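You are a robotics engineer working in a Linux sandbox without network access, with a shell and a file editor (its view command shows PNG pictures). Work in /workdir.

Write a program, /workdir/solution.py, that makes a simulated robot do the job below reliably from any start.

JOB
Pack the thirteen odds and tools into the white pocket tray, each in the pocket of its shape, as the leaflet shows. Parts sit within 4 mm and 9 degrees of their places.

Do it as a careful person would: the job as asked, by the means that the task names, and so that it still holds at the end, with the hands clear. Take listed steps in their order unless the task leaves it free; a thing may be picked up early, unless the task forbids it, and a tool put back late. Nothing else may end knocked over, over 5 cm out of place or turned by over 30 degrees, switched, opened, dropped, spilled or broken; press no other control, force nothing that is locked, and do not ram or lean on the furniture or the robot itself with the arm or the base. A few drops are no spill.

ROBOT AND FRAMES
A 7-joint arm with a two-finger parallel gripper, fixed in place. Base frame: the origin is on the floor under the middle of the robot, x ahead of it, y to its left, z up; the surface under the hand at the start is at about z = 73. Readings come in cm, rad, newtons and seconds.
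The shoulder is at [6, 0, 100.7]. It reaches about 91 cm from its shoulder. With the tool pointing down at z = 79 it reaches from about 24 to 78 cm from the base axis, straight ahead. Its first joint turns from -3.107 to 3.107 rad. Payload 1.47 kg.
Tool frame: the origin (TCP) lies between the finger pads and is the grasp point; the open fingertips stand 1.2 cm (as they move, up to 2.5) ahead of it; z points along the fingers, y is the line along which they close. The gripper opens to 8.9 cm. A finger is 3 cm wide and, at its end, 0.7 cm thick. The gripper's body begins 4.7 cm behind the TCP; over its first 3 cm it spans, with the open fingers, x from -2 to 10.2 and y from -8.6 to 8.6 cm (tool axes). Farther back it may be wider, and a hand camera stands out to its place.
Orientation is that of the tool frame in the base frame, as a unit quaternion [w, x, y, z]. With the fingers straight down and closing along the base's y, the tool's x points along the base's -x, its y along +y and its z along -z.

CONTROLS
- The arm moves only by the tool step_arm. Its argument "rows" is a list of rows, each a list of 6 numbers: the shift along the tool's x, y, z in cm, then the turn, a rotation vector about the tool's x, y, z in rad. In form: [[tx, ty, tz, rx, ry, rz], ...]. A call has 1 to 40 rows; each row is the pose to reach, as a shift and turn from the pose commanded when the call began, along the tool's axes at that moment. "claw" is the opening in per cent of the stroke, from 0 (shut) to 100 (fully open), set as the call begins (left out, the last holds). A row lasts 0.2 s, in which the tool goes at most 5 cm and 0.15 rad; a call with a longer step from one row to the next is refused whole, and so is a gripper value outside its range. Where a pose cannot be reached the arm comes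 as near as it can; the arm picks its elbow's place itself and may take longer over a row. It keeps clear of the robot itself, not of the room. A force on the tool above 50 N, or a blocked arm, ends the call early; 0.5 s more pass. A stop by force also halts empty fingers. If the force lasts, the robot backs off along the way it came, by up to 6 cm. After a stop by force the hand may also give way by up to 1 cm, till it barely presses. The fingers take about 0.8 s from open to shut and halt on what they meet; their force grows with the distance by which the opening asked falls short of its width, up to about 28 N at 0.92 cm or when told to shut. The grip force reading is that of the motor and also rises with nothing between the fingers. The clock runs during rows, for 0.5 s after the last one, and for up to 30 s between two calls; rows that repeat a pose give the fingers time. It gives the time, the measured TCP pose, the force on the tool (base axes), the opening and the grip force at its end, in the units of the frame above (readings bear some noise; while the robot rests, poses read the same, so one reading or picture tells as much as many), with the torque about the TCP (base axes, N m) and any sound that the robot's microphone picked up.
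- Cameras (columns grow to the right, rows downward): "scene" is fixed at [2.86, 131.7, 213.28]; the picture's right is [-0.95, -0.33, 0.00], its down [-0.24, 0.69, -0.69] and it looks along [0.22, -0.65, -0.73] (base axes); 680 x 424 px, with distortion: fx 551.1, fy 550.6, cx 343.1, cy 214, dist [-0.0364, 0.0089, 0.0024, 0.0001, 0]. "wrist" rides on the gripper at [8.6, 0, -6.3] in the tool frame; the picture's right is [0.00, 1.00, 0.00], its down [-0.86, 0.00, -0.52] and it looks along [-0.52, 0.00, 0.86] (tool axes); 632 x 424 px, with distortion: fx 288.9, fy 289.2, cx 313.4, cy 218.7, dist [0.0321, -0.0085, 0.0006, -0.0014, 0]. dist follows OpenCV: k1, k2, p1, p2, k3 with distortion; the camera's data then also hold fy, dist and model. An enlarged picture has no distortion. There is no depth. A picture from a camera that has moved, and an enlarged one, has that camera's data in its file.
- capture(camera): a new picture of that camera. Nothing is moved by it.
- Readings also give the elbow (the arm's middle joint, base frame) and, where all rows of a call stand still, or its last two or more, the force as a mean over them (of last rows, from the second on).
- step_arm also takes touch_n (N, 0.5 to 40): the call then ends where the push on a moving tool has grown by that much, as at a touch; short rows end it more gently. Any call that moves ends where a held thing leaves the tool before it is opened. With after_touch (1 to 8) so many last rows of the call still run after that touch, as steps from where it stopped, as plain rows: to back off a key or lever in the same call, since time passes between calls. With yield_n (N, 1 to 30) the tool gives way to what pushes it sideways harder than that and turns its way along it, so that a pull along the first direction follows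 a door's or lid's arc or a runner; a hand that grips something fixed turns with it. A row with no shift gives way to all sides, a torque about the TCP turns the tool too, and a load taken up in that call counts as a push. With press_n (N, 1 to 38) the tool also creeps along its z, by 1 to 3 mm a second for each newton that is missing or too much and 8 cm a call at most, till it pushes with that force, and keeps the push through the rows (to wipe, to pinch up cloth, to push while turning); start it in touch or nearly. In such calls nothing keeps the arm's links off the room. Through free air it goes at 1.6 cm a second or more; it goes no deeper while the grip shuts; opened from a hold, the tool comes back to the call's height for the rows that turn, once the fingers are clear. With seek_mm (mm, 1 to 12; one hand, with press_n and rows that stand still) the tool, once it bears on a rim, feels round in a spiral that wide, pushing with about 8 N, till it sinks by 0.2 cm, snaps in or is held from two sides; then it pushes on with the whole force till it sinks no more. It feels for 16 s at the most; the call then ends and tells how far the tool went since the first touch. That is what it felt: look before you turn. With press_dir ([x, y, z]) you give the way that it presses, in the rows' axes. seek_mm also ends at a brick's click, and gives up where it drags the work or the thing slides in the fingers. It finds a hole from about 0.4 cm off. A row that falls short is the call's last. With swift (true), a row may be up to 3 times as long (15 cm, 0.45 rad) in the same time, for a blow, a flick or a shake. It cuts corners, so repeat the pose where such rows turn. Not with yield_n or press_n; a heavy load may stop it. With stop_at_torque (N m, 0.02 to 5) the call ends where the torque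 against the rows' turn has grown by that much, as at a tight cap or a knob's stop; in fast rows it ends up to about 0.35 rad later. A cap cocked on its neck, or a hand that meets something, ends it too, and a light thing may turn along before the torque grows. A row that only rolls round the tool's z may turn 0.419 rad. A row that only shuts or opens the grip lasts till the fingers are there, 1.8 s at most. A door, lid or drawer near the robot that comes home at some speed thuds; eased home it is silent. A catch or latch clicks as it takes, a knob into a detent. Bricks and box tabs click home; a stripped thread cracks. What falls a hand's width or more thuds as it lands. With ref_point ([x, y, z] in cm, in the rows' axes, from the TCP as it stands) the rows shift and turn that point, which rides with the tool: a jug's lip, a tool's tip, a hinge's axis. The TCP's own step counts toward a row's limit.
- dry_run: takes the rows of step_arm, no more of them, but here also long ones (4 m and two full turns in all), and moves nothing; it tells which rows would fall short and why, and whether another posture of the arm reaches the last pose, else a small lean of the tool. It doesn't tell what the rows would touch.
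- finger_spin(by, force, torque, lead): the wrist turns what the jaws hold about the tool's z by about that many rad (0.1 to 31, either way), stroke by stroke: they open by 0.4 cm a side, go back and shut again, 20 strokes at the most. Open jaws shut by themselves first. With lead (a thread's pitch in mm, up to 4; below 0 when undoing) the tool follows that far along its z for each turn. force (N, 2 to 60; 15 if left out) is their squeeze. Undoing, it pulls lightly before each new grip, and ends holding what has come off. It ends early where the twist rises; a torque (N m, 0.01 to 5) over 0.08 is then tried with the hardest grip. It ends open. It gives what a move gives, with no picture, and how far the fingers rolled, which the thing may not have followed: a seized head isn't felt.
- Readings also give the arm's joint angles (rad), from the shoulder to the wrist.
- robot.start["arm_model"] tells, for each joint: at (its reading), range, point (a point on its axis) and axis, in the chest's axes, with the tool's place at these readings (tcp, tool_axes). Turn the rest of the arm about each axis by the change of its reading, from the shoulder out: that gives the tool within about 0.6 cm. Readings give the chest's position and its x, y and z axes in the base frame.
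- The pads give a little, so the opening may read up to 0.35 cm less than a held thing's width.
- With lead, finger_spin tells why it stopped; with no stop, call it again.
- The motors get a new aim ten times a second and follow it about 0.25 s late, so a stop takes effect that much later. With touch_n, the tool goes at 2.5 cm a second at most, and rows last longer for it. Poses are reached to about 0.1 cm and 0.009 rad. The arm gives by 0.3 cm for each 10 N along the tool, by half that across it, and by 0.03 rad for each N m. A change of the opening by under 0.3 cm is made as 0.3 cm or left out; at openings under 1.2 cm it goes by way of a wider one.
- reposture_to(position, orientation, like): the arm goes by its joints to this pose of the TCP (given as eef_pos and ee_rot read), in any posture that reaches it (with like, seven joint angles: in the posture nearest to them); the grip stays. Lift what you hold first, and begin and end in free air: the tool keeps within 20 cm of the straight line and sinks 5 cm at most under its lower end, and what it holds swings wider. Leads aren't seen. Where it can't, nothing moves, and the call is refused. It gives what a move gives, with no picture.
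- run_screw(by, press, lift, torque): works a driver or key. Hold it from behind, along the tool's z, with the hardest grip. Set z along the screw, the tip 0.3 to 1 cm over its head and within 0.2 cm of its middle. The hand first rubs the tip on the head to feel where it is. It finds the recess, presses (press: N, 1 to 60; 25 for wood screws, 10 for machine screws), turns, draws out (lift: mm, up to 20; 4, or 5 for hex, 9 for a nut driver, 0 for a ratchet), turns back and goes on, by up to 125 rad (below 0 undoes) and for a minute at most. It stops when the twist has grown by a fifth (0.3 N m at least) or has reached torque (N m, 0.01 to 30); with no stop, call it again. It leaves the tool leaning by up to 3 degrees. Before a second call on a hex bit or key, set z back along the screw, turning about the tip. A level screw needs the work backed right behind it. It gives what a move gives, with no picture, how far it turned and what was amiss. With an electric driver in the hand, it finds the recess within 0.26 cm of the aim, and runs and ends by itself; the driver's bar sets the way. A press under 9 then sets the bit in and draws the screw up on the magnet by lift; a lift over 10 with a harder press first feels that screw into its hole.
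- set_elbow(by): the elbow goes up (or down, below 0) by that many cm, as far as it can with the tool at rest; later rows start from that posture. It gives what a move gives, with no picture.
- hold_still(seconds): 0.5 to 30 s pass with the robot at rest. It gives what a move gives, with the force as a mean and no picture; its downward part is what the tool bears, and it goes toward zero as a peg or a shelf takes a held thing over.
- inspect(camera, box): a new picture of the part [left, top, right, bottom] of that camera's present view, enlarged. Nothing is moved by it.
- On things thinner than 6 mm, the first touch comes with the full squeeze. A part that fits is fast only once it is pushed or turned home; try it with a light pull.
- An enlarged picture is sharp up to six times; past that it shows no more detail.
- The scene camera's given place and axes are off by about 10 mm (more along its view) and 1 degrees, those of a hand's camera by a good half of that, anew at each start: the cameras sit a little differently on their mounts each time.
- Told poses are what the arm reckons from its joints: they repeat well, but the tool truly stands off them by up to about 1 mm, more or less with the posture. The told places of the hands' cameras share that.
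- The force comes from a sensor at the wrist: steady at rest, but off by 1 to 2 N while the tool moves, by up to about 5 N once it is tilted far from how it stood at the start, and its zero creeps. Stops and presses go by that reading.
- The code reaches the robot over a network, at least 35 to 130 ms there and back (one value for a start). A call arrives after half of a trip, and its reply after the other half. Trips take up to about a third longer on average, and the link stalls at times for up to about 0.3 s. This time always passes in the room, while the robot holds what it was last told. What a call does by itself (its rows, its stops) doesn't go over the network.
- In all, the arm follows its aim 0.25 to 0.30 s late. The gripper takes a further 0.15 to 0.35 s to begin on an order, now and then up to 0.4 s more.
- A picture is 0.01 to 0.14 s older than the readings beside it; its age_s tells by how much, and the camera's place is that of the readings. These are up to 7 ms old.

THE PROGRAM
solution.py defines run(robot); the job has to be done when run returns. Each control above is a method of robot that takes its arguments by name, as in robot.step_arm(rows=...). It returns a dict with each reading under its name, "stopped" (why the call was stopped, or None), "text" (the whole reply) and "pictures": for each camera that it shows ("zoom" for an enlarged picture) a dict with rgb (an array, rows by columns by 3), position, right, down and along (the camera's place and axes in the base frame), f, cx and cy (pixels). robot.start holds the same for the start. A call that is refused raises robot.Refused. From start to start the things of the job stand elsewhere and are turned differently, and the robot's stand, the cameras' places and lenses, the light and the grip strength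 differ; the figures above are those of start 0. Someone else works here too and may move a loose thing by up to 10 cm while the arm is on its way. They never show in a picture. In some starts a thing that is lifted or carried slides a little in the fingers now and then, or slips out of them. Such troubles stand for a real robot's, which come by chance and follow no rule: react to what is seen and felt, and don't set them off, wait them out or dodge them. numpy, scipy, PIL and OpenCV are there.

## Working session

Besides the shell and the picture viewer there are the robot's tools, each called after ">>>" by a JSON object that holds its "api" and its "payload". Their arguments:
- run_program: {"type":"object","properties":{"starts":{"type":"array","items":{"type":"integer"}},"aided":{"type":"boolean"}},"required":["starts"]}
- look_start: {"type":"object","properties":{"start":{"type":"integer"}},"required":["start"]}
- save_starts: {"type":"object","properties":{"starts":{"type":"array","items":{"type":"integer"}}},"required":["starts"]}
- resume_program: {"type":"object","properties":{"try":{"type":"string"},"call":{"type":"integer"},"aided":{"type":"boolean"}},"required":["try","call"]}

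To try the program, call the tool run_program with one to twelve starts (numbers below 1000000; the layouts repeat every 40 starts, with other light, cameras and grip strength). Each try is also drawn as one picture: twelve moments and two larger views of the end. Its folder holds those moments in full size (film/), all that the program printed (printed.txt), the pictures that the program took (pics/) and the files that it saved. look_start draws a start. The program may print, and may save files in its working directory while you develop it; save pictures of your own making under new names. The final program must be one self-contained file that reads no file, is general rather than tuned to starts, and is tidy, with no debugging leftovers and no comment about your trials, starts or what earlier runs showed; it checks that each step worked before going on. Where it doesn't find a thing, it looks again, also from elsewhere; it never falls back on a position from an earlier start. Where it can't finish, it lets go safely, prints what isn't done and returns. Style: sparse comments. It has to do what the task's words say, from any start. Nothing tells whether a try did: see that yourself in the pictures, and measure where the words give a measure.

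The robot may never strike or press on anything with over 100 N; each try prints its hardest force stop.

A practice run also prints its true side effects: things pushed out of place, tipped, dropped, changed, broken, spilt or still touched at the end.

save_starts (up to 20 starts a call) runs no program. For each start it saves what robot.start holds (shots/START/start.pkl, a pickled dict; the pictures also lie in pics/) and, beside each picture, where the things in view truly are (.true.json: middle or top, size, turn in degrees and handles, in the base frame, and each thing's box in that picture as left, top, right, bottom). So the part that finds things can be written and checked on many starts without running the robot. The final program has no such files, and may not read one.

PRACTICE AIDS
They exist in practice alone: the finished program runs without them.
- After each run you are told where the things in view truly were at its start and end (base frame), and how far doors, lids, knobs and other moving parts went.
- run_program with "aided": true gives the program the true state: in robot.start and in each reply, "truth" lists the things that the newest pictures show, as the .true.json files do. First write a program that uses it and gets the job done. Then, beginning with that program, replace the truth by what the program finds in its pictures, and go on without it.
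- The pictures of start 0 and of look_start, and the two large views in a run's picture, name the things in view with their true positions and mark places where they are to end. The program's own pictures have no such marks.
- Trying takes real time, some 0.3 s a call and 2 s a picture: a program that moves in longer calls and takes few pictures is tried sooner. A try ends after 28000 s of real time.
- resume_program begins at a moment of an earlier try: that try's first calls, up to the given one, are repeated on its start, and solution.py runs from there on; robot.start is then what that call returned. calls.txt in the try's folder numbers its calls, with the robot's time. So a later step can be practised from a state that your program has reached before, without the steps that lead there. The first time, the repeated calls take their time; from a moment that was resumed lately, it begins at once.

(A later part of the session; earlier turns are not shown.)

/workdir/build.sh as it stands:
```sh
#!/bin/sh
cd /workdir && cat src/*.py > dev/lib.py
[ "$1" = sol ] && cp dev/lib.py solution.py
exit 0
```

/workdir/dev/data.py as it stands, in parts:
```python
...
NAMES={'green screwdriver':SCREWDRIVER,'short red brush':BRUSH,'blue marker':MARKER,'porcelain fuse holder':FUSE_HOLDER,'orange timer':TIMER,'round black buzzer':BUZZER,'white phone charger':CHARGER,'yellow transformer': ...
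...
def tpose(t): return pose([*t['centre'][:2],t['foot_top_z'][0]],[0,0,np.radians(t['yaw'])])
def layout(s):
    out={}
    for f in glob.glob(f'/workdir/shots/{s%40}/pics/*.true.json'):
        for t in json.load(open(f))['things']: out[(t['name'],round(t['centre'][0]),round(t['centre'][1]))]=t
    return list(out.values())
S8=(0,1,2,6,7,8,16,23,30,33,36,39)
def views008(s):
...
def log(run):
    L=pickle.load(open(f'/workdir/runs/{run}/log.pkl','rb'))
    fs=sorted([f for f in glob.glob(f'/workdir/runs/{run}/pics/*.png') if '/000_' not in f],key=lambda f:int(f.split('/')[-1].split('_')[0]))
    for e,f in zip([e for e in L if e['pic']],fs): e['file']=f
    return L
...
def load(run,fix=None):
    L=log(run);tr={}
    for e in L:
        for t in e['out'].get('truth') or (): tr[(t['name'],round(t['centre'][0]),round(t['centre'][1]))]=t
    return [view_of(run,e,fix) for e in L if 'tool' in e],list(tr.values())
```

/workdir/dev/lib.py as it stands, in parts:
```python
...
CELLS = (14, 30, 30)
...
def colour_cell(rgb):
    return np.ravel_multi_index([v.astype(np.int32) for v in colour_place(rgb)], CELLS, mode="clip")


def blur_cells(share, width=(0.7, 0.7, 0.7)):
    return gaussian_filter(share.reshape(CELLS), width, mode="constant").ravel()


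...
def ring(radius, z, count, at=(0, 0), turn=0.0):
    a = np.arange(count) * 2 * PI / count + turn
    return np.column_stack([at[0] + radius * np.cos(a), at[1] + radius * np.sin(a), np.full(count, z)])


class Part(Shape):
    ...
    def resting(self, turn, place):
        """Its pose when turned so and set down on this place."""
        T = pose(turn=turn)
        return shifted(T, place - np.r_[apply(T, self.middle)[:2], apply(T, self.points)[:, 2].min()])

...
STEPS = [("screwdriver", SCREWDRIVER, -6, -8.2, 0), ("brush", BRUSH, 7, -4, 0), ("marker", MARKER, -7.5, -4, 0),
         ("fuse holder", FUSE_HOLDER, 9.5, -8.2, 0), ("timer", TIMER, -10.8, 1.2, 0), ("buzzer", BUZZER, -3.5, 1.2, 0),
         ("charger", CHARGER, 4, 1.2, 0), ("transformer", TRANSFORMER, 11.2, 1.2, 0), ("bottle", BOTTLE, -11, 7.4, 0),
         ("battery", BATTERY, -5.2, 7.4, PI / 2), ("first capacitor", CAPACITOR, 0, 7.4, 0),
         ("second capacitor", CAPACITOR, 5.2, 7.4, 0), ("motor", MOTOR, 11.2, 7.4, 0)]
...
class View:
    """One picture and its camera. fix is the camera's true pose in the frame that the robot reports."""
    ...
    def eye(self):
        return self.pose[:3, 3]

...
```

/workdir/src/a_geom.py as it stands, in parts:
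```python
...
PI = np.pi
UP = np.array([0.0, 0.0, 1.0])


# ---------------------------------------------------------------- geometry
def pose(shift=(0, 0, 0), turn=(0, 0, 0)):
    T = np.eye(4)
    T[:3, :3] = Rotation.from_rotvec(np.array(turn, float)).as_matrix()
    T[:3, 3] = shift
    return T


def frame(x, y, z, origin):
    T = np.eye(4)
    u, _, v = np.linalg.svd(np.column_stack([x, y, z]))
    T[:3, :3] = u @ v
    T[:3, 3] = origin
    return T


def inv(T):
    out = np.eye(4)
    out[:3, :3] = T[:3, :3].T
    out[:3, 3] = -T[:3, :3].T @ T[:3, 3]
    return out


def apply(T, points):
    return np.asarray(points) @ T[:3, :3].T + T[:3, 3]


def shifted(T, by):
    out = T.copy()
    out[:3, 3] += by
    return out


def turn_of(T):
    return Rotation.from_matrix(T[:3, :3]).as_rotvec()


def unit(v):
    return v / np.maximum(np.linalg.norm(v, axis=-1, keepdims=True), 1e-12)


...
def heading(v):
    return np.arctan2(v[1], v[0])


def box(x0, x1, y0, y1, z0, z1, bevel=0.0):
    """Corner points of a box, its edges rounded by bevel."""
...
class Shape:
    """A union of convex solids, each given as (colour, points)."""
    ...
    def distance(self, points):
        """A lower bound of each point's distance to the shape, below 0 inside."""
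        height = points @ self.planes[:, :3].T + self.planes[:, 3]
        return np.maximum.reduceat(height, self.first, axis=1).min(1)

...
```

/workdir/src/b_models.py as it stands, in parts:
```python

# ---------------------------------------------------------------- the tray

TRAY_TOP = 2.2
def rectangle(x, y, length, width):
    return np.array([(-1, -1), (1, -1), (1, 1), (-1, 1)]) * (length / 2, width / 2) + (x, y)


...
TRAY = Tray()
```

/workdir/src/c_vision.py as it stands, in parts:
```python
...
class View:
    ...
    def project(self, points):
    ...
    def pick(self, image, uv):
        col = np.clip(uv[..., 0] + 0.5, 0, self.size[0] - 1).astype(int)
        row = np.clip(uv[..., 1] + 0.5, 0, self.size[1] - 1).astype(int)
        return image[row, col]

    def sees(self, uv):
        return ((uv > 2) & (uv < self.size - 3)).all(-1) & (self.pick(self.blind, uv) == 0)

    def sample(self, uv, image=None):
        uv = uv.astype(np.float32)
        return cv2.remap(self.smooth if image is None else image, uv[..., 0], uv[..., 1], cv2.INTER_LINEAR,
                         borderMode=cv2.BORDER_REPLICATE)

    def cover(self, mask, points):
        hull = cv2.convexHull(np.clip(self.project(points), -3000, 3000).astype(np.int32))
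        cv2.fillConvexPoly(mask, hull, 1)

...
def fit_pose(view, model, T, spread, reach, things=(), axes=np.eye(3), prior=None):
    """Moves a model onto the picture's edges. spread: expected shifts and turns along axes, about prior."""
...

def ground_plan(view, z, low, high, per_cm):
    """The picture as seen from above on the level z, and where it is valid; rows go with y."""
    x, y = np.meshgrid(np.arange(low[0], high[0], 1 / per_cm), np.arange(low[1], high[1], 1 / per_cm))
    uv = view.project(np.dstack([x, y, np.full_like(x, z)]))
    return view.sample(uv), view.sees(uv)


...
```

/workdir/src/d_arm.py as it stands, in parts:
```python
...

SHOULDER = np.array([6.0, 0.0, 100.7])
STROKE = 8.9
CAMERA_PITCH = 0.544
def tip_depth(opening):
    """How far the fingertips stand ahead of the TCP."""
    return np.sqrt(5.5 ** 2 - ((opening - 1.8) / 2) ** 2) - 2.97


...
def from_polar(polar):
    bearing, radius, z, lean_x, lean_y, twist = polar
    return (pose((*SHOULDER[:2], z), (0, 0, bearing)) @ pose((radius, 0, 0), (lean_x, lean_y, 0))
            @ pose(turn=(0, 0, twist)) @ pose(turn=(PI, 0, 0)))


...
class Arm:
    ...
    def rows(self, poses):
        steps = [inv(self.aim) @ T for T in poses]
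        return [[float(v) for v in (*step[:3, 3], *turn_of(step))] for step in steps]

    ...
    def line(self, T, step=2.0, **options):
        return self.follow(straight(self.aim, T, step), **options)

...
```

View /workdir/dev/a.jpg

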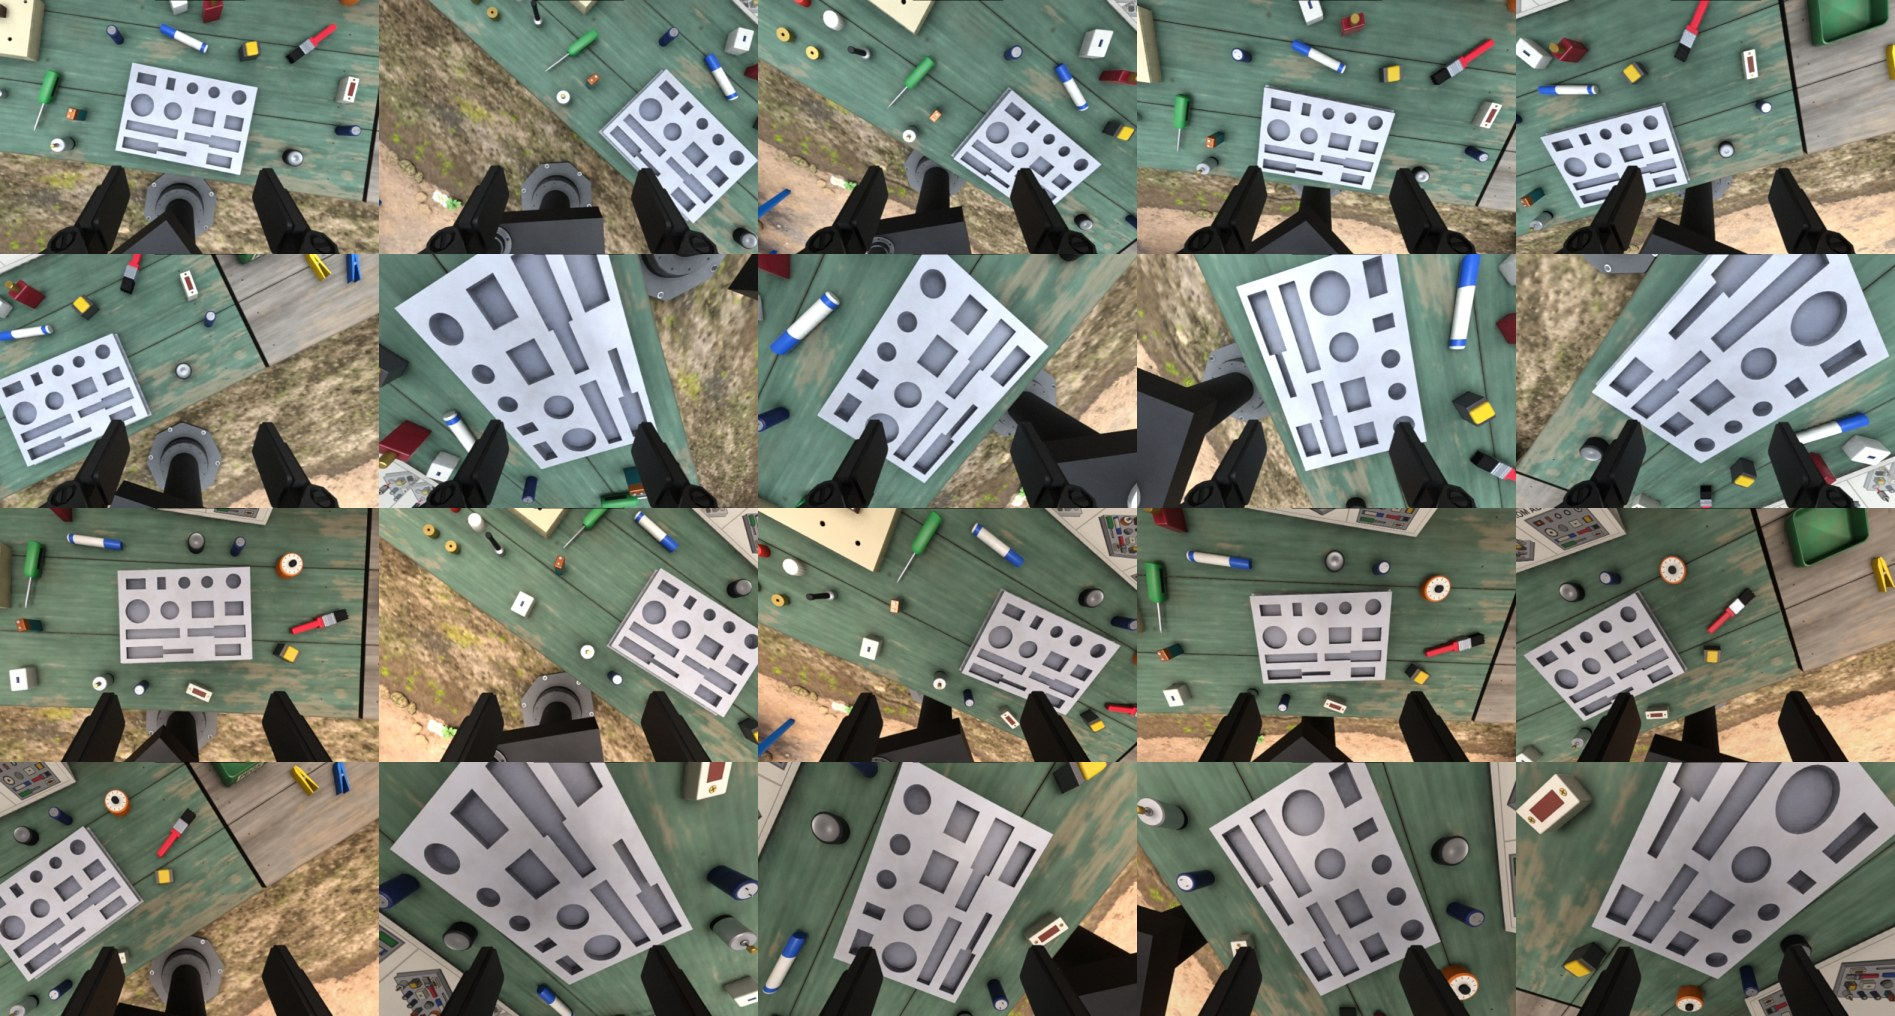

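```bash
cd /workdir
python - <<'E'
s=open('src/c_vision.py').read()
a=s.index('def ground_plan')
s=s[:a].rstrip()+'\n'
open('src/c_vision.py','w').write(s)
s=open('src/b_models.py').read()
s=s.replace("the tray\n","the tray and the leaflet\n",1)
s+='''TRAY_BULK = Shape([("white", box(-15.4, 15.4, -10.9, 10.9, 0, TRAY_TOP))])

# The leaflet and its stand; the frame lies in the middle of the sheet's foot, x toward its back.
LEAFLET = Shape([("white", np.array([(x, y, z) for x, z in ((0, 0), (13.4, 26.5), (19.3, 0)) for y in (-21, 21)]))])
'''
open('src/b_models.py','w').write(s)
E
cat > src/c_wtable.py <<'E'


# ---------------------------------------------------------------- the table from above

PLAN_LOW = np.array([-25.0, -85.0])
PLAN = np.dstack(np.meshgrid(np.arange(PLAN_LOW[0], 110, 0.5), np.arange(PLAN_LOW[1], 95, 0.5)))


def plan_cell(points):
    """Where points lie on the plan, as columns and rows."""
    return np.clip(np.round((np.asarray(points)[..., :2] - PLAN_LOW) * 2), 0, np.array(PLAN.shape[1::-1]) - 1).astype(int)


def ground_plan(view, z):
    """The picture as seen from above on the level z, and where it is valid."""
    uv = view.project(np.dstack([PLAN, np.full(PLAN.shape[:2], z)]))
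    return view.sample(uv), view.sees(uv) & (view.pick(view.known, uv) == 0)


def relief(view, z):
    rgb, valid = ground_plan(view, z)
    grey = np.log(rgb.min(2) + 25)
    return np.clip(grey - cv2.GaussianBlur(grey, (0, 0), 4), -0.25, 0.25) * valid, valid


def match_pattern(detail, patches, ground, yaws, weight):
    """For each turn the best match of a drawing, given as (corners, brightness), with the plan; best first."""
    half = int(2 * max(np.linalg.norm(corners, axis=1).max() for corners, _ in patches)) + 6
    matches = []
    for yaw in yaws:
        pattern = np.full((2 * half + 1,) * 2, ground, np.float32)
        for corners, brightness in patches:
            corners = (corners @ pose(turn=(0, 0, yaw))[:2, :2].T * 2 + half) * 16
            cv2.fillPoly(pattern, [corners.round().astype(np.int32)], brightness, shift=4)
        pattern -= cv2.GaussianBlur(pattern, (0, 0), 4)
        score = cv2.filter2D(detail, -1, pattern, borderType=cv2.BORDER_CONSTANT) * weight
        cell = np.unravel_index(score.argmax(), score.shape)
        matches.append((score[cell], yaw, PLAN[cell]))
    return sorted(matches, key=lambda match: -match[0])


def find_tray(view, table, things=()):
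    """Matches the pattern of pockets over all turns, then fits the best few matches to the edges."""
    detail, _ = relief(view, table + TRAY_TOP)
    weight = 1 / (np.sqrt(cv2.GaussianBlur(detail ** 2, (0, 0), 16)) + 0.03)
    patches = [(corners, 0.55 if i else 1.0) for i, corners in enumerate(TRAY.rings)]
    fits = [fit_pose(view, TRAY, pose((*at, table), (0, 0, yaw)), (2, 2, 1.5, 0.02, 0.02, 0.1), 0.9, things)
            for _, yaw, at in match_pattern(detail, patches, 0.35, np.arange(0, 2 * PI, PI / 45), weight)[:4]]
    return max(fits, key=lambda fit: fit.support * min(1.0, fit.seen / 200))


def find_leaflet(views, tray):
    """Finds the bright foot of the sheet beyond the tray; None if nothing is like it."""
    details, valid = zip(*(relief(view, tray[2, 3]) for view in views))
    detail = (sum(details) / np.maximum(sum(valid), 1)).astype(np.float32)
    outward = unit(tray[:2, 3] - SHOULDER[:2])
    offset = PLAN - tray[:2, 3]
    allowed = (offset @ outward > 10) & (np.linalg.norm(offset, axis=2) < 42)
    patches = [(rectangle(0.75, 0, 1.5, 42), 1.0), (rectangle(-1, 0, 2, 46), -0.6)]
    score, yaw, at = match_pattern(detail, patches, 0.0, heading(outward) + np.arange(-0.9, 0.9, 0.025), allowed)[0]
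    print('leaflet', round(score))
    return pose((*at, tray[2, 3]), (0, 0, yaw)) if score > 25 else None


def find_clutter(views, tray):
    """The cells of the plan that don't look like the bare table round the tray."""
    local = np.abs((PLAN - tray[:2, 3]) @ tray[:2, :2])
    around = (local < (27, 23)).all(2) & (local > (17, 13)).any(2)
    odd = seen = 0
    for view in views:
        rgb, valid = ground_plan(view, tray[2, 3])
        cells = colour_cell(rgb)
        if (valid & around).sum() > 1000:
            share = np.bincount(cells[valid & around], minlength=np.prod(CELLS)) / (valid & around).sum()
            odd, seen = odd + valid * (blur_cells(share)[cells] < 0.002), seen + valid
    return cv2.morphologyEx(np.uint8(odd > 0.6 * seen), cv2.MORPH_OPEN, np.ones((3, 3), np.uint8))


def calibrate(sightings, tray):
    """From views of the tray, each with its fit: the camera's true pose on its mount, the tray, and what is left."""
    corners = np.column_stack([TRAY.rings[0], np.full(4, TRAY_TOP)])

    def misses(x):
        expected = apply(tray @ pose(x[6:9], (0, 0, x[9])), corners)
        found = [apply(view.told @ pose(x[:3], x[3:6]) @ inv(view.pose) @ T, corners) for view, T in sightings]
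        return np.r_[(found - expected).ravel(), x[:6] * (0.02, 0.02, 0.02, 2, 2, 2)]

    best = least_squares(misses, np.zeros(10), loss="soft_l1", f_scale=0.1)
    x = best.x
    return pose(x[:3], x[3:6]), tray @ pose(x[6:9], (0, 0, x[9])), np.abs(best.fun[:-6]).reshape(-1, 12).max(1)
E
python - <<'E'
s=open('/workdir/src/d_arm.py').read()
s=s.replace("SHOULDER = np.array([6.0, 0.0, 100.7])\n","")
open('/workdir/src/d_arm.py','w').write(s)
s=open('/workdir/src/a_geom.py').read()
s=s.replace("UP = np.array([0.0, 0.0, 1.0])\n","UP = np.array([0.0, 0.0, 1.0])\nSHOULDER = np.array([6.0, 0.0, 100.7])\n")
open('/workdir/src/a_geom.py','w').write(s)
E
./build.sh; cat > dev/t.py <<'E'
from data import *
import time
tiles=[]
for s in S8:
    W,tr=views008(s)
    tray=tpose([t for t in tr if 'tray' in t['name']][0])
    for w in W: w.cover(w.known,apply(tray,TRAY_BULK.points))
    t0=time.time();L=find_leaflet(W[:3],tray);t1=time.time();C=find_clutter(W[:3],tray)
    t=[t for t in tr if t['name']=='leaflet']
    if t:
        LT=tpose(t[0])@pose((0,-9.65,0),(0,0,PI/2)); d=inv(LT)@L; print(s,d[:3,3],turn_of(d)[2],t1-t0,time.time()-t1)
    if len(tiles)<8:
        rgb,v=zip(*(ground_plan(w,73) for w in W[:3]));im=(sum(r*k[...,None] for r,k in zip(rgb,v))/np.maximum(sum(v),1)[...,None]).astype(np.uint8)[:,:,::-1].copy()
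        im=cv2.resize(im,None,fx=1.7,fy=1.7);cv2.drawContours(im,cv2.findContours(cv2.resize(C,None,fx=1.7,fy=1.7),cv2.RETR_LIST,cv2.CHAIN_APPROX_NONE)[0],-1,(255,0,255),1)
        cv2.polylines(im,[(plan_cell(apply(L,[[0,-21,0],[0,21,0]]))*1.7).astype(np.int32)],0,(0,0,255),1);tiles.append(im[::-1])
cv2.imwrite('dev/a.jpg',np.vstack([np.hstack(tiles[:4]),np.hstack(tiles[4:])]),[1,88])
E
python dev/t.py
```

```text
leaflet 65
0 [0.263 1.407 0.   ] -0.01315311270019288 0.3649148941040039 0.052686452865600586
leaflet 78
1 [ 0.051 -0.271  0.   ] 0.009919249638244124 0.3650248050689697 0.04319357872009277
leaflet 74
2 [0.026 0.139 0.   ] 0.01920140984108539 0.37322378158569336 0.04242420196533203
leaflet 83
leaflet 81
7 [0.23  0.039 0.   ] 0.0030686406438940926 0.3488783836364746 0.0408015251159668
leaflet 76
8 [0.104 0.636 0.   ] -0.009469100999506866 0.36164021492004395 0.04377889633178711
leaflet 85
16 [ 0.153 -0.287  0.   ] -0.009519220321629033 0.3658261299133301 0.04088282585144043
leaflet 82
23 [ 0.011 -0.166  0.   ] 0.0037799736743792675 0.3797125816345215 0.042543649673461914
leaflet 67
30 [-0.108  0.707  0.   ] 0.027222183931930044 0.3673825263977051 0.04171276092529297
leaflet 73
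33 [ 0.172 -3.648  0.   ] -0.0027662334318477497 0.3655979633331299 0.04214978218078613
leaflet 82
36 [0.109 0.379 0.   ] -0.008399600323295143 0.36582016944885254 0.042359113693237305
leaflet 64
39 [ 0.285 -1.671  0.   ] 0.0018627268449808675 0.3807229995727539 0.043599605560302734
```

View /workdir/dev/a.jpg

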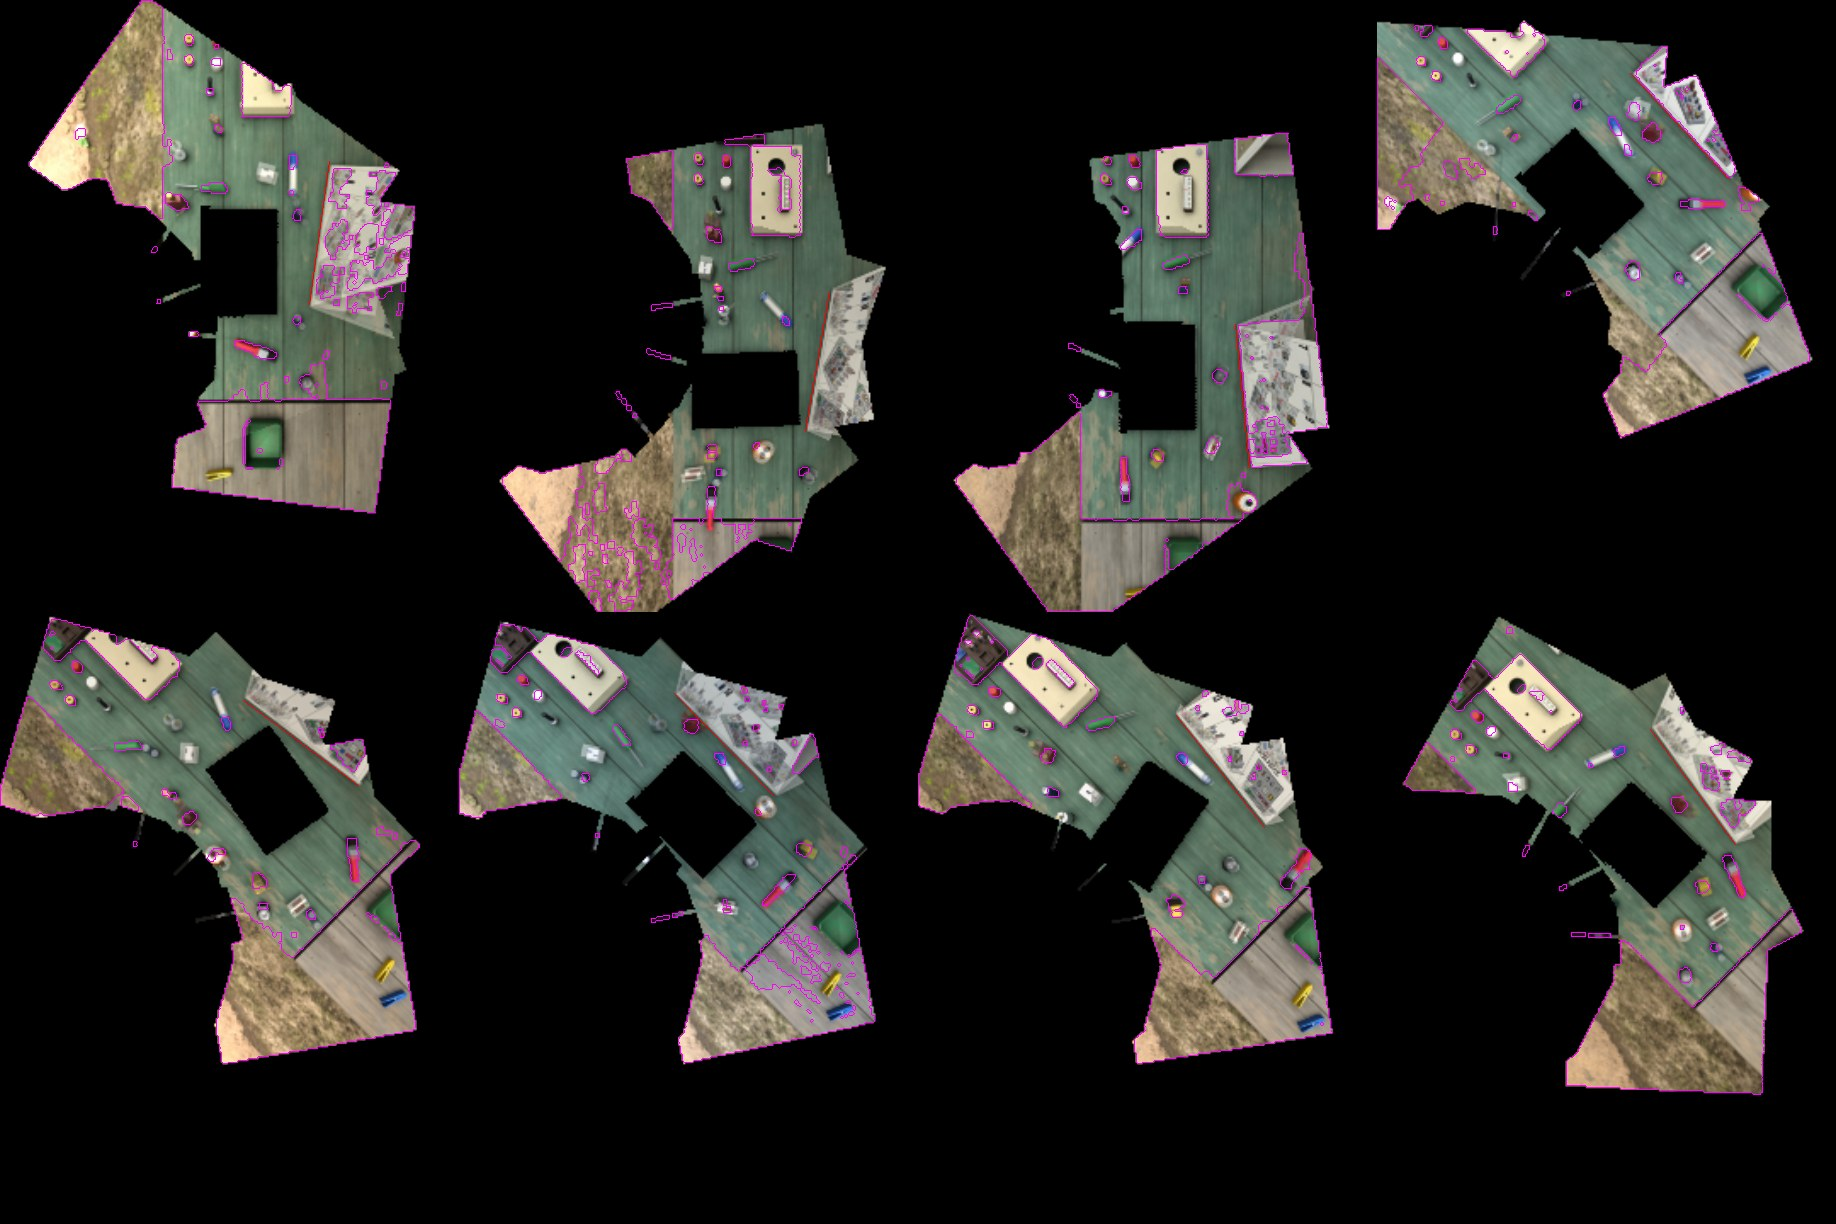

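```bash
cd /workdir
cat > src/e_plan.py <<'E'


# ---------------------------------------------------------------- where things are, and how to take them

TILTS = (0, 0.25, 0.5, 0.78, 1.03, -0.25, -0.54, -0.79)
PAD_GAP = 0.2


@functools.lru_cache(None)
def hand_points(opening):
    """Points on the outside of the fingers, and with a margin those of the gripper, its camera and the wrist."""
    tip = tip_depth(opening)
    profile = ((0, 0), (0, 0.7), (1.3, 0), (1.3, 1.05), (2.5, 1.05), (3.6, 1.1), (4.4, 1.9), (5.3, 3.9), (6, 4.9), (7.5, 4.9))
    points = [(x, side * (opening / 2 + out), tip - back)
              for back, out in profile for x in (-1.5, -0.5, 0.5, 1.5) for side in (1, -1)]
    points += itertools.product((-2.7, 2.7), (-4.5, -2.2, 0, 2.2, 4.5), (-4.5, -6.5))
    points += itertools.product((4.5, 6.2, 8, 9.5, 11), (-1.8, 0, 1.8), (-5.2, -9))
    return np.vstack([points] + [ring(5.2, z, 14) for z in (-9, -11.5, -14, -17, -20, -23)])


def strain(tool):
    """The reach that is left at this pose, how far the last joint is turned, and where the joint before it is."""
    flange = tool[:3, 3] - 24.7 * tool[:3, 2]
    back = SHOULDER - flange
    local = back @ tool[:3, :3]
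    span = np.hypot(np.hypot(*local[:2]) - 7.6, local[2])
    elbow = (0.55 * back + UP * np.sqrt(max(0, 32.4 ** 2 - span ** 2 / 4))) @ tool[:3, :3]
    return 64.9 - span, abs(heading(-elbow)), flange + 7.6 * tool[:3, :2] @ unit(elbow[:2])


def posture_cost(tool):
    spare, twist, _ = strain(tool)
    spare = min(spare, strain(shifted(tool, 8 * UP))[0])
    camera = np.hypot(*(apply(tool, (10, 0, -7)) - SHOULDER)[:2])
    if spare < 0.6 or twist > 2.9:
        return np.inf
    return 0.5 * max(0, 4 - spare) + 3 * max(0, twist - 2.4) + 0.4 * max(0, 18 - camera)


def closing_axes(part, up):
    """Level directions in the part's frame across which it can be gripped, each with its width."""
    size = part.body[:, 1] - part.body[:, 0]
    if part.kind == "block":
        axes = [(np.eye(3)[k], size[k]) for k in range(part.turns == 1, 3) if abs(up[k]) < 0.45]
    elif part.kind == "drum" and abs(up[2]) > 0.7:
        axes = [(axis, size[1]) for axis in ring(1, 0, 24)[:12]]
    else:
        axes = [(unit(np.cross(UP if part.kind == "drum" else (1, 0, 0), up)), size[1])]
    return [(sign * axis, width) for axis, width in axes for sign in (1, -1)]


def seat_fingers(part, axes, width, floors):
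    """Where the fingers cover most of the part while their tips stay above both floors.

    axes: the tool's, in the part's frame. floors: up direction, least height, and the cost of going lower.
    Returns the tool's pose in the part's frame and what the hold costs.
    """
    middle, size = part.body.mean(1), part.body[:, 1] - part.body[:, 0]
    size = size * {"block": np.abs(axes[:, 1]) < 0.5, "drum": UP, "rod": (1, 0, 0)}[part.kind]
    face = ((np.arange(60)[:, None] + 0.5) * (0.819173, 0.671044, 0.549700) % 1 - 0.5) * size @ axes[:, ::2]
    tips = np.dstack(np.meshgrid(np.arange(-2, 2.1, 0.25), np.arange(-2.5, 2.5, 0.08))).reshape(-1, 2)
    cover = (np.clip((1.5 - np.abs(face[:, 0] - tips[:, :1])) / 0.3, 0, 1)
             * np.clip((tips[:, 1:] - face[:, 1]) / 0.4, 0, 1) * (tips[:, 1:] - face[:, 1] < 3.3))
    share = cover.mean(1)
    off_centre = np.linalg.norm(cover @ face, axis=1) / (cover.sum(1) + 1e-9)
    cost = np.where(share > 0.13, 1 - np.sqrt(share), np.inf) + 0.1 * off_centre + 0.03 * np.abs(tips[:, 0])
    places = middle + tips @ axes[:, ::2].T
    for up, least, price in floors:
        lowest = places @ up - 1.5 * abs(axes[:, 0] @ up) - (width / 2 + 0.7) * abs(axes[:, 1] @ up)
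        cost += price * np.maximum(0, least - lowest)
    best = cost.argmin()
    return frame(*axes.T, places[best] - axes[:, 2] * tip_depth(width)), 4 * cost[best]


class Item:
    """One part of the job. T is its pose, None while it is lost."""

    def __init__(self, name, part, x, y, turn):
        self.name, self.part = name, part
        self.seat = pose((x, y, TRAY_TOP - part.depth), (0, 0, turn))
        self.T = self.last = None
        self.packed = self.marks_read = False
        self.false_leads = []

    def seats(self):
        count = self.part.repeats if self.marks_read else self.part.turns or 24
        return [self.seat @ pose(turn=(0, 0, 2 * PI * k / count)) for k in range(count)]


class Move:
    """A way to take a part and set it down. hand: the tool in the part's frame; target: in the tray's if home."""

    def __init__(self, hand, width, skew, target, home):
        self.hand, self.width, self.skew, self.target, self.home = hand, width, skew, target, home
        self.span = width / np.cos(skew) + 3 * abs(np.tan(skew))
        self.opening = self.span + 1.0

    def swung(self, T, share=1.0):
        """The part's pose once the closing fingers have turned it into line with them."""
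        pivot = apply(T @ self.hand, (0, 0, tip_depth(self.width)))
        return pose(pivot, UP * self.skew * share) @ shifted(T, -pivot)

    def pick(self, T):
        return self.swung(T) @ self.hand


class Scene:
    def __init__(self):
        self.items = [Item(*step) for step in STEPS]
        self.tray = self.leaflet = self.clutter = self.room = None

    @property
    def table(self):
        return self.tray[2, 3]

    def move_tray(self, T):
        for item in self.items:
            if item.packed:
                item.T = T @ inv(self.tray) @ item.T
        self.tray = T

    def things(self, but=None):
        things = [(item.part, item.T) for item in self.items if item.T is not None and item is not but]
        return things + ([] if self.leaflet is None else [(LEAFLET, self.leaflet)])

    def over_tray(self, point, margin=0.0):
        return (np.abs(apply(inv(self.tray), point)[:2]) < np.array([15, 10.5]) + margin).all()

    def clearance(self, points, but=None):
        """The least distance, up to 3, from these points to anything; they may come near the table and the tray's top."""
        least = min(3.0, points[:, 2].min() + 0.8 - self.table)
        for shape, T in self.things(but) + [(TRAY_BULK, shifted(self.tray, -0.8 * UP))]:
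            local = apply(inv(T), points)
            local = local[((local > shape.low - 3) & (local < shape.high + 3)).all(1)]
            if len(local):
                least = min(least, shape.distance(local).min() - 0.8 * (shape is LEAFLET))
        return least

    def room_cost(self, tool, opening, but=None):
        joint = strain(tool)[2]
        points = np.vstack([apply(tool, hand_points(round(opening, 1))), ring(5, -3, 8) + joint, joint - 6 * UP])
        gap = self.clearance(points, but)
        column, row = plan_cell(points[points[:, 2] < self.table + 7.5]).T
        return np.inf if gap < 0.2 else 3 * max(0, 0.9 - gap) + 1.5 * self.clutter[row, column].any()

    def free_spots(self, item):
        """Places near the arm where the part can be set down on the bare table."""
        radius = np.linalg.norm(PLAN - SHOULDER[:2], axis=2)
        taken = np.uint8((self.clutter > 0) | (self.room == 0))
        for shape, T in self.things(item) + [(TRAY_BULK, self.tray)]:
            cv2.fillConvexPoly(taken, cv2.convexHull(plan_cell(apply(T, shape.points)).astype(np.int32)), 1)
        free = cv2.distanceTransform(1 - taken, cv2.DIST_L2, 5) / 2
        worth = (np.minimum(free, item.part.radius + 6) - 0.03 * np.linalg.norm(PLAN - item.T[:2, 3], axis=2)
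                 - 0.4 * np.maximum(0, np.abs(radius - 47) - 12) - 99 * (free < 3.5))
        spots = []
        for _ in range(5):
            spots.append(PLAN[np.unravel_index(worth.argmax(), worth.shape)])
            worth[np.linalg.norm(PLAN - spots[-1], axis=2) < 7] = -999
        return [np.r_[spot, self.table] for spot in spots]

    def moves_home(self, item, present):
        return self.moves(item, [(0.0, self.tray @ seat) for seat in item.seats()], True, present)

    def moves_aside(self, item, present):
        """Moves to the table that leave the part better placed: upright if that can be, else nearer to it."""
        part, up = item.part, item.T[2, :3]
        spots, yaws = self.free_spots(item), np.arange(-5, 7) * PI / 6
        ahead = heading((self.tray @ item.seat)[:3, 0])
        yield from self.moves(item, [(0.4 * k + 0.6 * abs(yaw), part.resting((0, 0, ahead + yaw), spot))
                                     for k, spot in enumerate(spots) for yaw in yaws], False, present)
        if up[2] < 0.7 and part.turns != 1:
            sides = [unit(up * (1, 1, 0))] if up[2] > -0.7 else ring(1, 0, 4)
            yield from self.moves(item, [
                (0.4 * k + 2 * abs(yaw), part.resting(turn_of(
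                    pose(turn=UP * (heading(spot - SHOULDER) + yaw)) @ inv(frame(-UP, np.cross(side, -UP), side, 0))), spot))
                for k, spot in enumerate(spots) for yaw in yaws[4:7] for side in sides], False, present)

    def moves(self, item, targets, home, present):
        """Ways from the part's present pose to one of the targets, given as (cost, pose); cheapest first."""
        part, T = item.part, item.T
        up = T[2, :3]
        floor = self.table + TRAY_TOP * self.over_tray(apply(T, part.middle), 1.5)
        options, holds = [], {}
        for (axis, width), tilt in itertools.product(closing_axes(part, up), TILTS):
            down = unit(axis * (axis @ up) - up)
            z = down * np.cos(tilt) + np.cross(axis, down) * np.sin(tilt)
            axes = np.column_stack([np.cross(axis, z), axis, z])
            for extra, target in targets:
                end_up = target[2, :3]
                end_tilt = np.arctan2(axes[:, 0] @ end_up, -z @ end_up)
                if abs(axis @ end_up) > 0.05 or not -0.85 < end_tilt < 1.1:
                    continue
                key = (*axes.round(3).ravel(), *end_up.round(3))
                if key not in holds:
                    end_floor = self.table + TRAY_TOP * home + PAD_GAP - target[2, 3]
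                    hand, cost = seat_fingers(part, axes, width, [(up, floor + 0.3 - T[2, 3], 50),
                                                                  (end_up, end_floor, 0.8 if home else 50)])
                    holds[key] = hand, [(cost + 4 * abs(skew) + posture_cost(pick) + 0.2 * angle_between(present, pick), skew)
                                        for skew in ((0, 0.35, -0.35, 0.7, -0.7) if part.turns == 1 else (0,))
                                        for pick in [Move(hand, width, skew, None, home).pick(T)]]
                hand, picks = holds[key]
                if min(picks)[0] < 30:
                    place = target @ hand
                    cost = (extra + posture_cost(place) + 0.1 * width + 0.1 * angle_between(T @ hand, place)
                            + sum(abs(t) * (2.5 if t < 0 else 1.5) for t in (tilt, end_tilt)))
                    options += [(cost + more, Move(hand, width, skew, target, home)) for more, skew in picks
                                if cost + more < 30]
        options.sort(key=lambda option: option[0])
        ready, picks = [], {}
        for cost, move in options + [(np.inf, None)]:
            while ready and ready[0][0] <= cost:
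                yield ready.pop(0)[1]
            if move is None:
                return
            key = id(move.hand), move.skew
            if key not in picks:
                picks[key] = self.pick_cost(item, move)
            more, move.opening = picks[key]
            if more < np.inf:
                more += self.room_cost(move.target @ move.hand, move.width + 1.0, item)
            if more < np.inf and (home or self.clearance(apply(move.target, part.surface[0]), item) > 0.7):
                move.cost = cost + more
                move.target = inv(self.tray) @ move.target if home else move.target
                ready = sorted(ready + [(cost + more, move)], key=lambda option: option[0])

    def pick_cost(self, item, move):
        """What closing in on the part costs, and how wide to open for it."""
        if move.skew and min(self.clearance(apply(move.swung(item.T, share), item.part.surface[0]), item)
                             for share in (0.5, 1)) < 0.4:
            return np.inf, STROKE
        return min((self.room_cost(move.pick(item.T), opening) + 0.4 * k, opening)
                   for k, opening in enumerate(np.minimum(move.span + np.array([2.4, 1.6, 1.0]), STROKE)))
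E
cat >> src/a_geom.py <<'E'
E
python - <<'E'
s=open('/workdir/src/a_geom.py').read()
s=s.replace('''def unit(v):''','''def angle_between(A, B):
    return np.arccos(np.clip(((A[:3, :3] * B[:3, :3]).sum() - 1) / 2, -1, 1))


def unit(v):''')
open('/workdir/src/a_geom.py','w').write(s)
E
./build.sh; cat > dev/t_plan.py <<'E'
from data import *
import time,os
if not os.path.exists('dev/leaf.pkl'):
    out={}
    for s in range(40):
        st=pickle.load(open(f'shots/{s}/start.pkl','rb'));tray=tpose([t for t in layout(s) if 'tray' in t['name']][0])
        w=View(st['pictures']['scene']);f=fit_pose(w,TRAY,tray,(2,2,1,.01,.01,.05),3)
        w.pose=tray@inv(f.T)@w.pose;w.cover(w.known,apply(tray,TRAY_BULK.points))
        out[s]=find_leaflet([w],tray)
    for run in glob.glob('runs/009*'):
        for t in load(run[5:])[1]:
            if t['name']=='leaflet':
                s=int(run.split('start')[1]);LT=tpose(t)@pose((0,-9.65,0),(0,0,PI/2));print(s,(inv(LT)@out[s])[:2,3]);out[s]=LT
    pickle.dump(out,open('dev/leaf.pkl','wb'))
leaf=pickle.load(open('dev/leaf.pkl','rb'))
def scene_of(s):
    S=Scene();tr=layout(s)
    S.tray=tpose([t for t in tr if 'tray' in t['name']][0]);S.leaflet=leaf[s]
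    S.clutter=np.zeros(PLAN.shape[:2],np.uint8);S.room=S.clutter.copy()
    for t in tr:
        for it in S.items:
            if NAMES.get(t['name']) is it.part and it.T is None: it.T=tpose(t);it.marks_read=it.part.repeats>0;break
    pts=np.vstack([apply(T,P.points) for P,T in S.things()[:-1]+[(TRAY_BULK,S.tray)]])
    cv2.fillConvexPoly(S.room,cv2.convexHull(plan_cell(pts).astype(np.int32)),1)
    return S
def show(m,it): 
    p=m.pick(it.T);return f"c{m.cost:.1f} tilt{np.degrees(np.arcsin(p[2,0])):.0f} skew{m.skew} open{m.opening-m.span:.1f} spare{strain(p)[0]:.1f} tw{strain(p)[1]:.1f} tipz{apply(p,hand_points(round(m.width,1)))[:,2].min()-73:.2f}"
if __name__=='__main__':
  tt=[]
  for s in range(40) if len(sys.argv)<2 else map(int,sys.argv[1:]):
    S=scene_of(s);pres=from_polar([0,40,90,0,0,0])
    for it in S.items:
        if it.T is None: continue
        r=np.hypot(*(it.T[:2,3]-SHOULDER[:2]));line=[]
        for k in range(3):
            t0=time.time();m=next(S.moves_home(it,pres),None) or next(S.moves_aside(it,pres),None);tt.append(time.time()-t0)
            if m is None: line.append('NONE');break
            line.append(('home ' if m.home else 'aside ')+show(m,it))
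            if m.home: break
            it.T=m.target
        if len(line)>1 or m is None or m.cost>9 or len(sys.argv)>1: print(s,it.name,round(r),' | '.join(line))
        it.T=S.tray@it.seat;it.packed=True
  print(np.mean(tt),np.max(tt))
E
python dev/t_plan.py 0 2>&1 | grep -v ^leaflet; python dev/t_plan.py
```

```text
32 [ 0.151 -0.144]
7 [-0.071  0.438]
29 [-0.02  -0.768]
1 [-1.715  3.987]
0 [4.433 0.479]
5 [0.191 1.018]
19 [-0.079  1.611]
15 [0.186 0.093]
16 [ 0.153 -0.287]
21 [-0.08  -0.098]
2 [-0.062 -0.857]
6 [ 0.059 -0.901]
0 screwdriver 48 home c3.6 tilt0 skew0 open2.4 spare22.7 tw1.0 tipz0.82
0 brush 44 home c3.2 tilt0 skew0 open2.4 spare26.4 tw0.2 tipz1.16
0 marker 69 home c6.1 tilt0 skew0 open2.4 spare3.3 tw0.9 tipz0.57
0 fuse holder 32 home c2.4 tilt0 skew0 open2.4 spare40.0 tw0.7 tipz1.22
0 timer 25 home c2.4 tilt0 skew0 open2.4 spare47.2 tw0.0 tipz1.17
0 buzzer 61 home c2.7 tilt0 skew0 open2.4 spare11.6 tw0.4 tipz1.21
0 charger 63 home c2.6 tilt0 skew0 open2.4 spare9.2 tw1.0 tipz1.18
0 transformer 24 home c2.4 tilt0 skew0 open2.4 spare48.3 tw0.6 tipz1.20
0 bottle 41 home c2.4 tilt0 skew0 open2.4 spare31.8 tw0.7 tipz2.04
0 battery 64 home c2.1 tilt0 skew0 open2.4 spare8.0 tw0.0 tipz2.03
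0 first capacitor 64 home c2.1 tilt0 skew0 open2.4 spare8.8 tw0.1 tipz2.02
0 second capacitor 56 home c2.2 tilt0 skew0 open2.4 spare16.6 tw0.2 tipz2.02
0 motor 53 home c2.3 tilt0 skew0 open2.4 spare19.0 tw1.1 tipz1.98
0.1509890739734356 0.5035219192504883
7 brush 75 home c9.4 tilt14 skew-0.7 open2.4 spare1.9 tw0.7 tipz0.90
7 marker 74 home c9.7 tilt29 skew0 open2.4 spare5.8 tw1.2 tipz0.38
16 brush 82 home c9.8 tilt29 skew-0.35 open2.4 spare2.0 tw0.6 tipz0.70
17 marker 53 home c14.7 tilt29 skew0.7 open2.4 spare7.9 tw2.8 tipz0.38
20 marker 77 home c9.4 tilt29 skew0 open2.4 spare4.4 tw0.8 tipz0.38
21 marker 72 home c9.5 tilt29 skew0 open2.4 spare4.9 tw1.5 tipz0.38
23 brush 75 home c9.8 tilt14 skew0.7 open2.4 spare2.0 tw0.8 tipz0.89
26 transformer 78 home c9.3 tilt-31 skew0 open1.6 spare6.1 tw2.7 tipz1.21
26 bottle 62 NONE
28 marker 72 home c9.5 tilt29 skew0 open2.4 spare7.8 tw1.2 tipz0.38
31 marker 64 NONE
32 brush 81 home c11.8 tilt45 skew-0.7 open2.4 spare3.7 tw1.3 tipz0.69
36 brush 81 home c11.7 tilt45 skew-0.35 open2.4 spare0.9 tw1.4 tipz0.68
0.15273755973623704 0.6172788143157959
```

```bash
cd /workdir && cat > dev/t.py <<'E'
from t_plan import *
for s,n in ((26,'bottle'),(31,'marker')):
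    S=scene_of(s);it=[i for i in S.items if i.name==n][0]
    print(s,apply(inv(S.leaflet),it.T[:3,3]),apply(inv(S.leaflet),S.tray[:3,3]),np.degrees(heading(S.leaflet[:3,0])))
print([(s,apply(inv(leaf[s]),scene_of(s).tray[:3,3])[:2].round().tolist()) for s in range(40)])
E
python dev/t.py; python dev/t_plan.py 6 1 | awk '$0~/tilt[1-9-]/'
```

```text
26 [-0.523 20.916  0.   ] [-16.841   9.6     0.   ] 48.02656361798627
31 [-3.945  2.497  0.   ] [-22.089  -1.433   0.   ] 42.20305855687255
[(0, [-22.0, -11.0]), (1, [-20.0, -12.0]), (2, [-24.0, 7.0]), (3, [-25.0, 3.0]), (4, [-24.0, 5.0]), (5, [-25.0, 10.0]), (6, [-34.0, 5.0]), (7, [-18.0, -0.0]), (8, [-21.0, -9.0]), (9, [-21.0, 10.0]), (10, [-29.0, -4.0]), (11, [-25.0, 2.0]), (12, [-28.0, -0.0]), (13, [-22.0, -4.0]), (14, [-19.0, 2.0]), (15, [-22.0, -5.0]), (16, [-27.0, 1.0]), (17, [-19.0, 1.0]), (18, [-23.0, 7.0]), (19, [-25.0, 5.0]), (20, [-23.0, 11.0]), (21, [-24.0, -5.0]), (22, [-27.0, -1.0]), (23, [-23.0, -6.0]), (24, [-16.0, -1.0]), (25, [-22.0, -6.0]), (26, [-17.0, 10.0]), (27, [-22.0, 3.0]), (28, [-22.0, 4.0]), (29, [-23.0, -7.0]), (30, [-22.0, -8.0]), (31, [-22.0, -1.0]), (32, [-20.0, -10.0]), (33, [-24.0, -1.0]), (34, [-23.0, 4.0]), (35, [-24.0, 6.0]), (36, [-25.0, -2.0]), (37, [-22.0, 8.0]), (38, [-20.0, -4.0]), (39, [-24.0, -12.0])]
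6 timer 87 home c7.7 tilt59 skew0 open2.4 spare1.3 tw0.5 tipz1.08
6 charger 76 home c4.9 tilt14 skew0 open2.4 spare2.6 tw0.4 tipz1.20
6 bottle 73 home c3.1 tilt14 skew0 open2.4 spare5.6 tw0.4 tipz1.99
1 buzzer 83 home c5.9 tilt45 skew0 open2.4 spare3.7 tw0.1 tipz1.20
```

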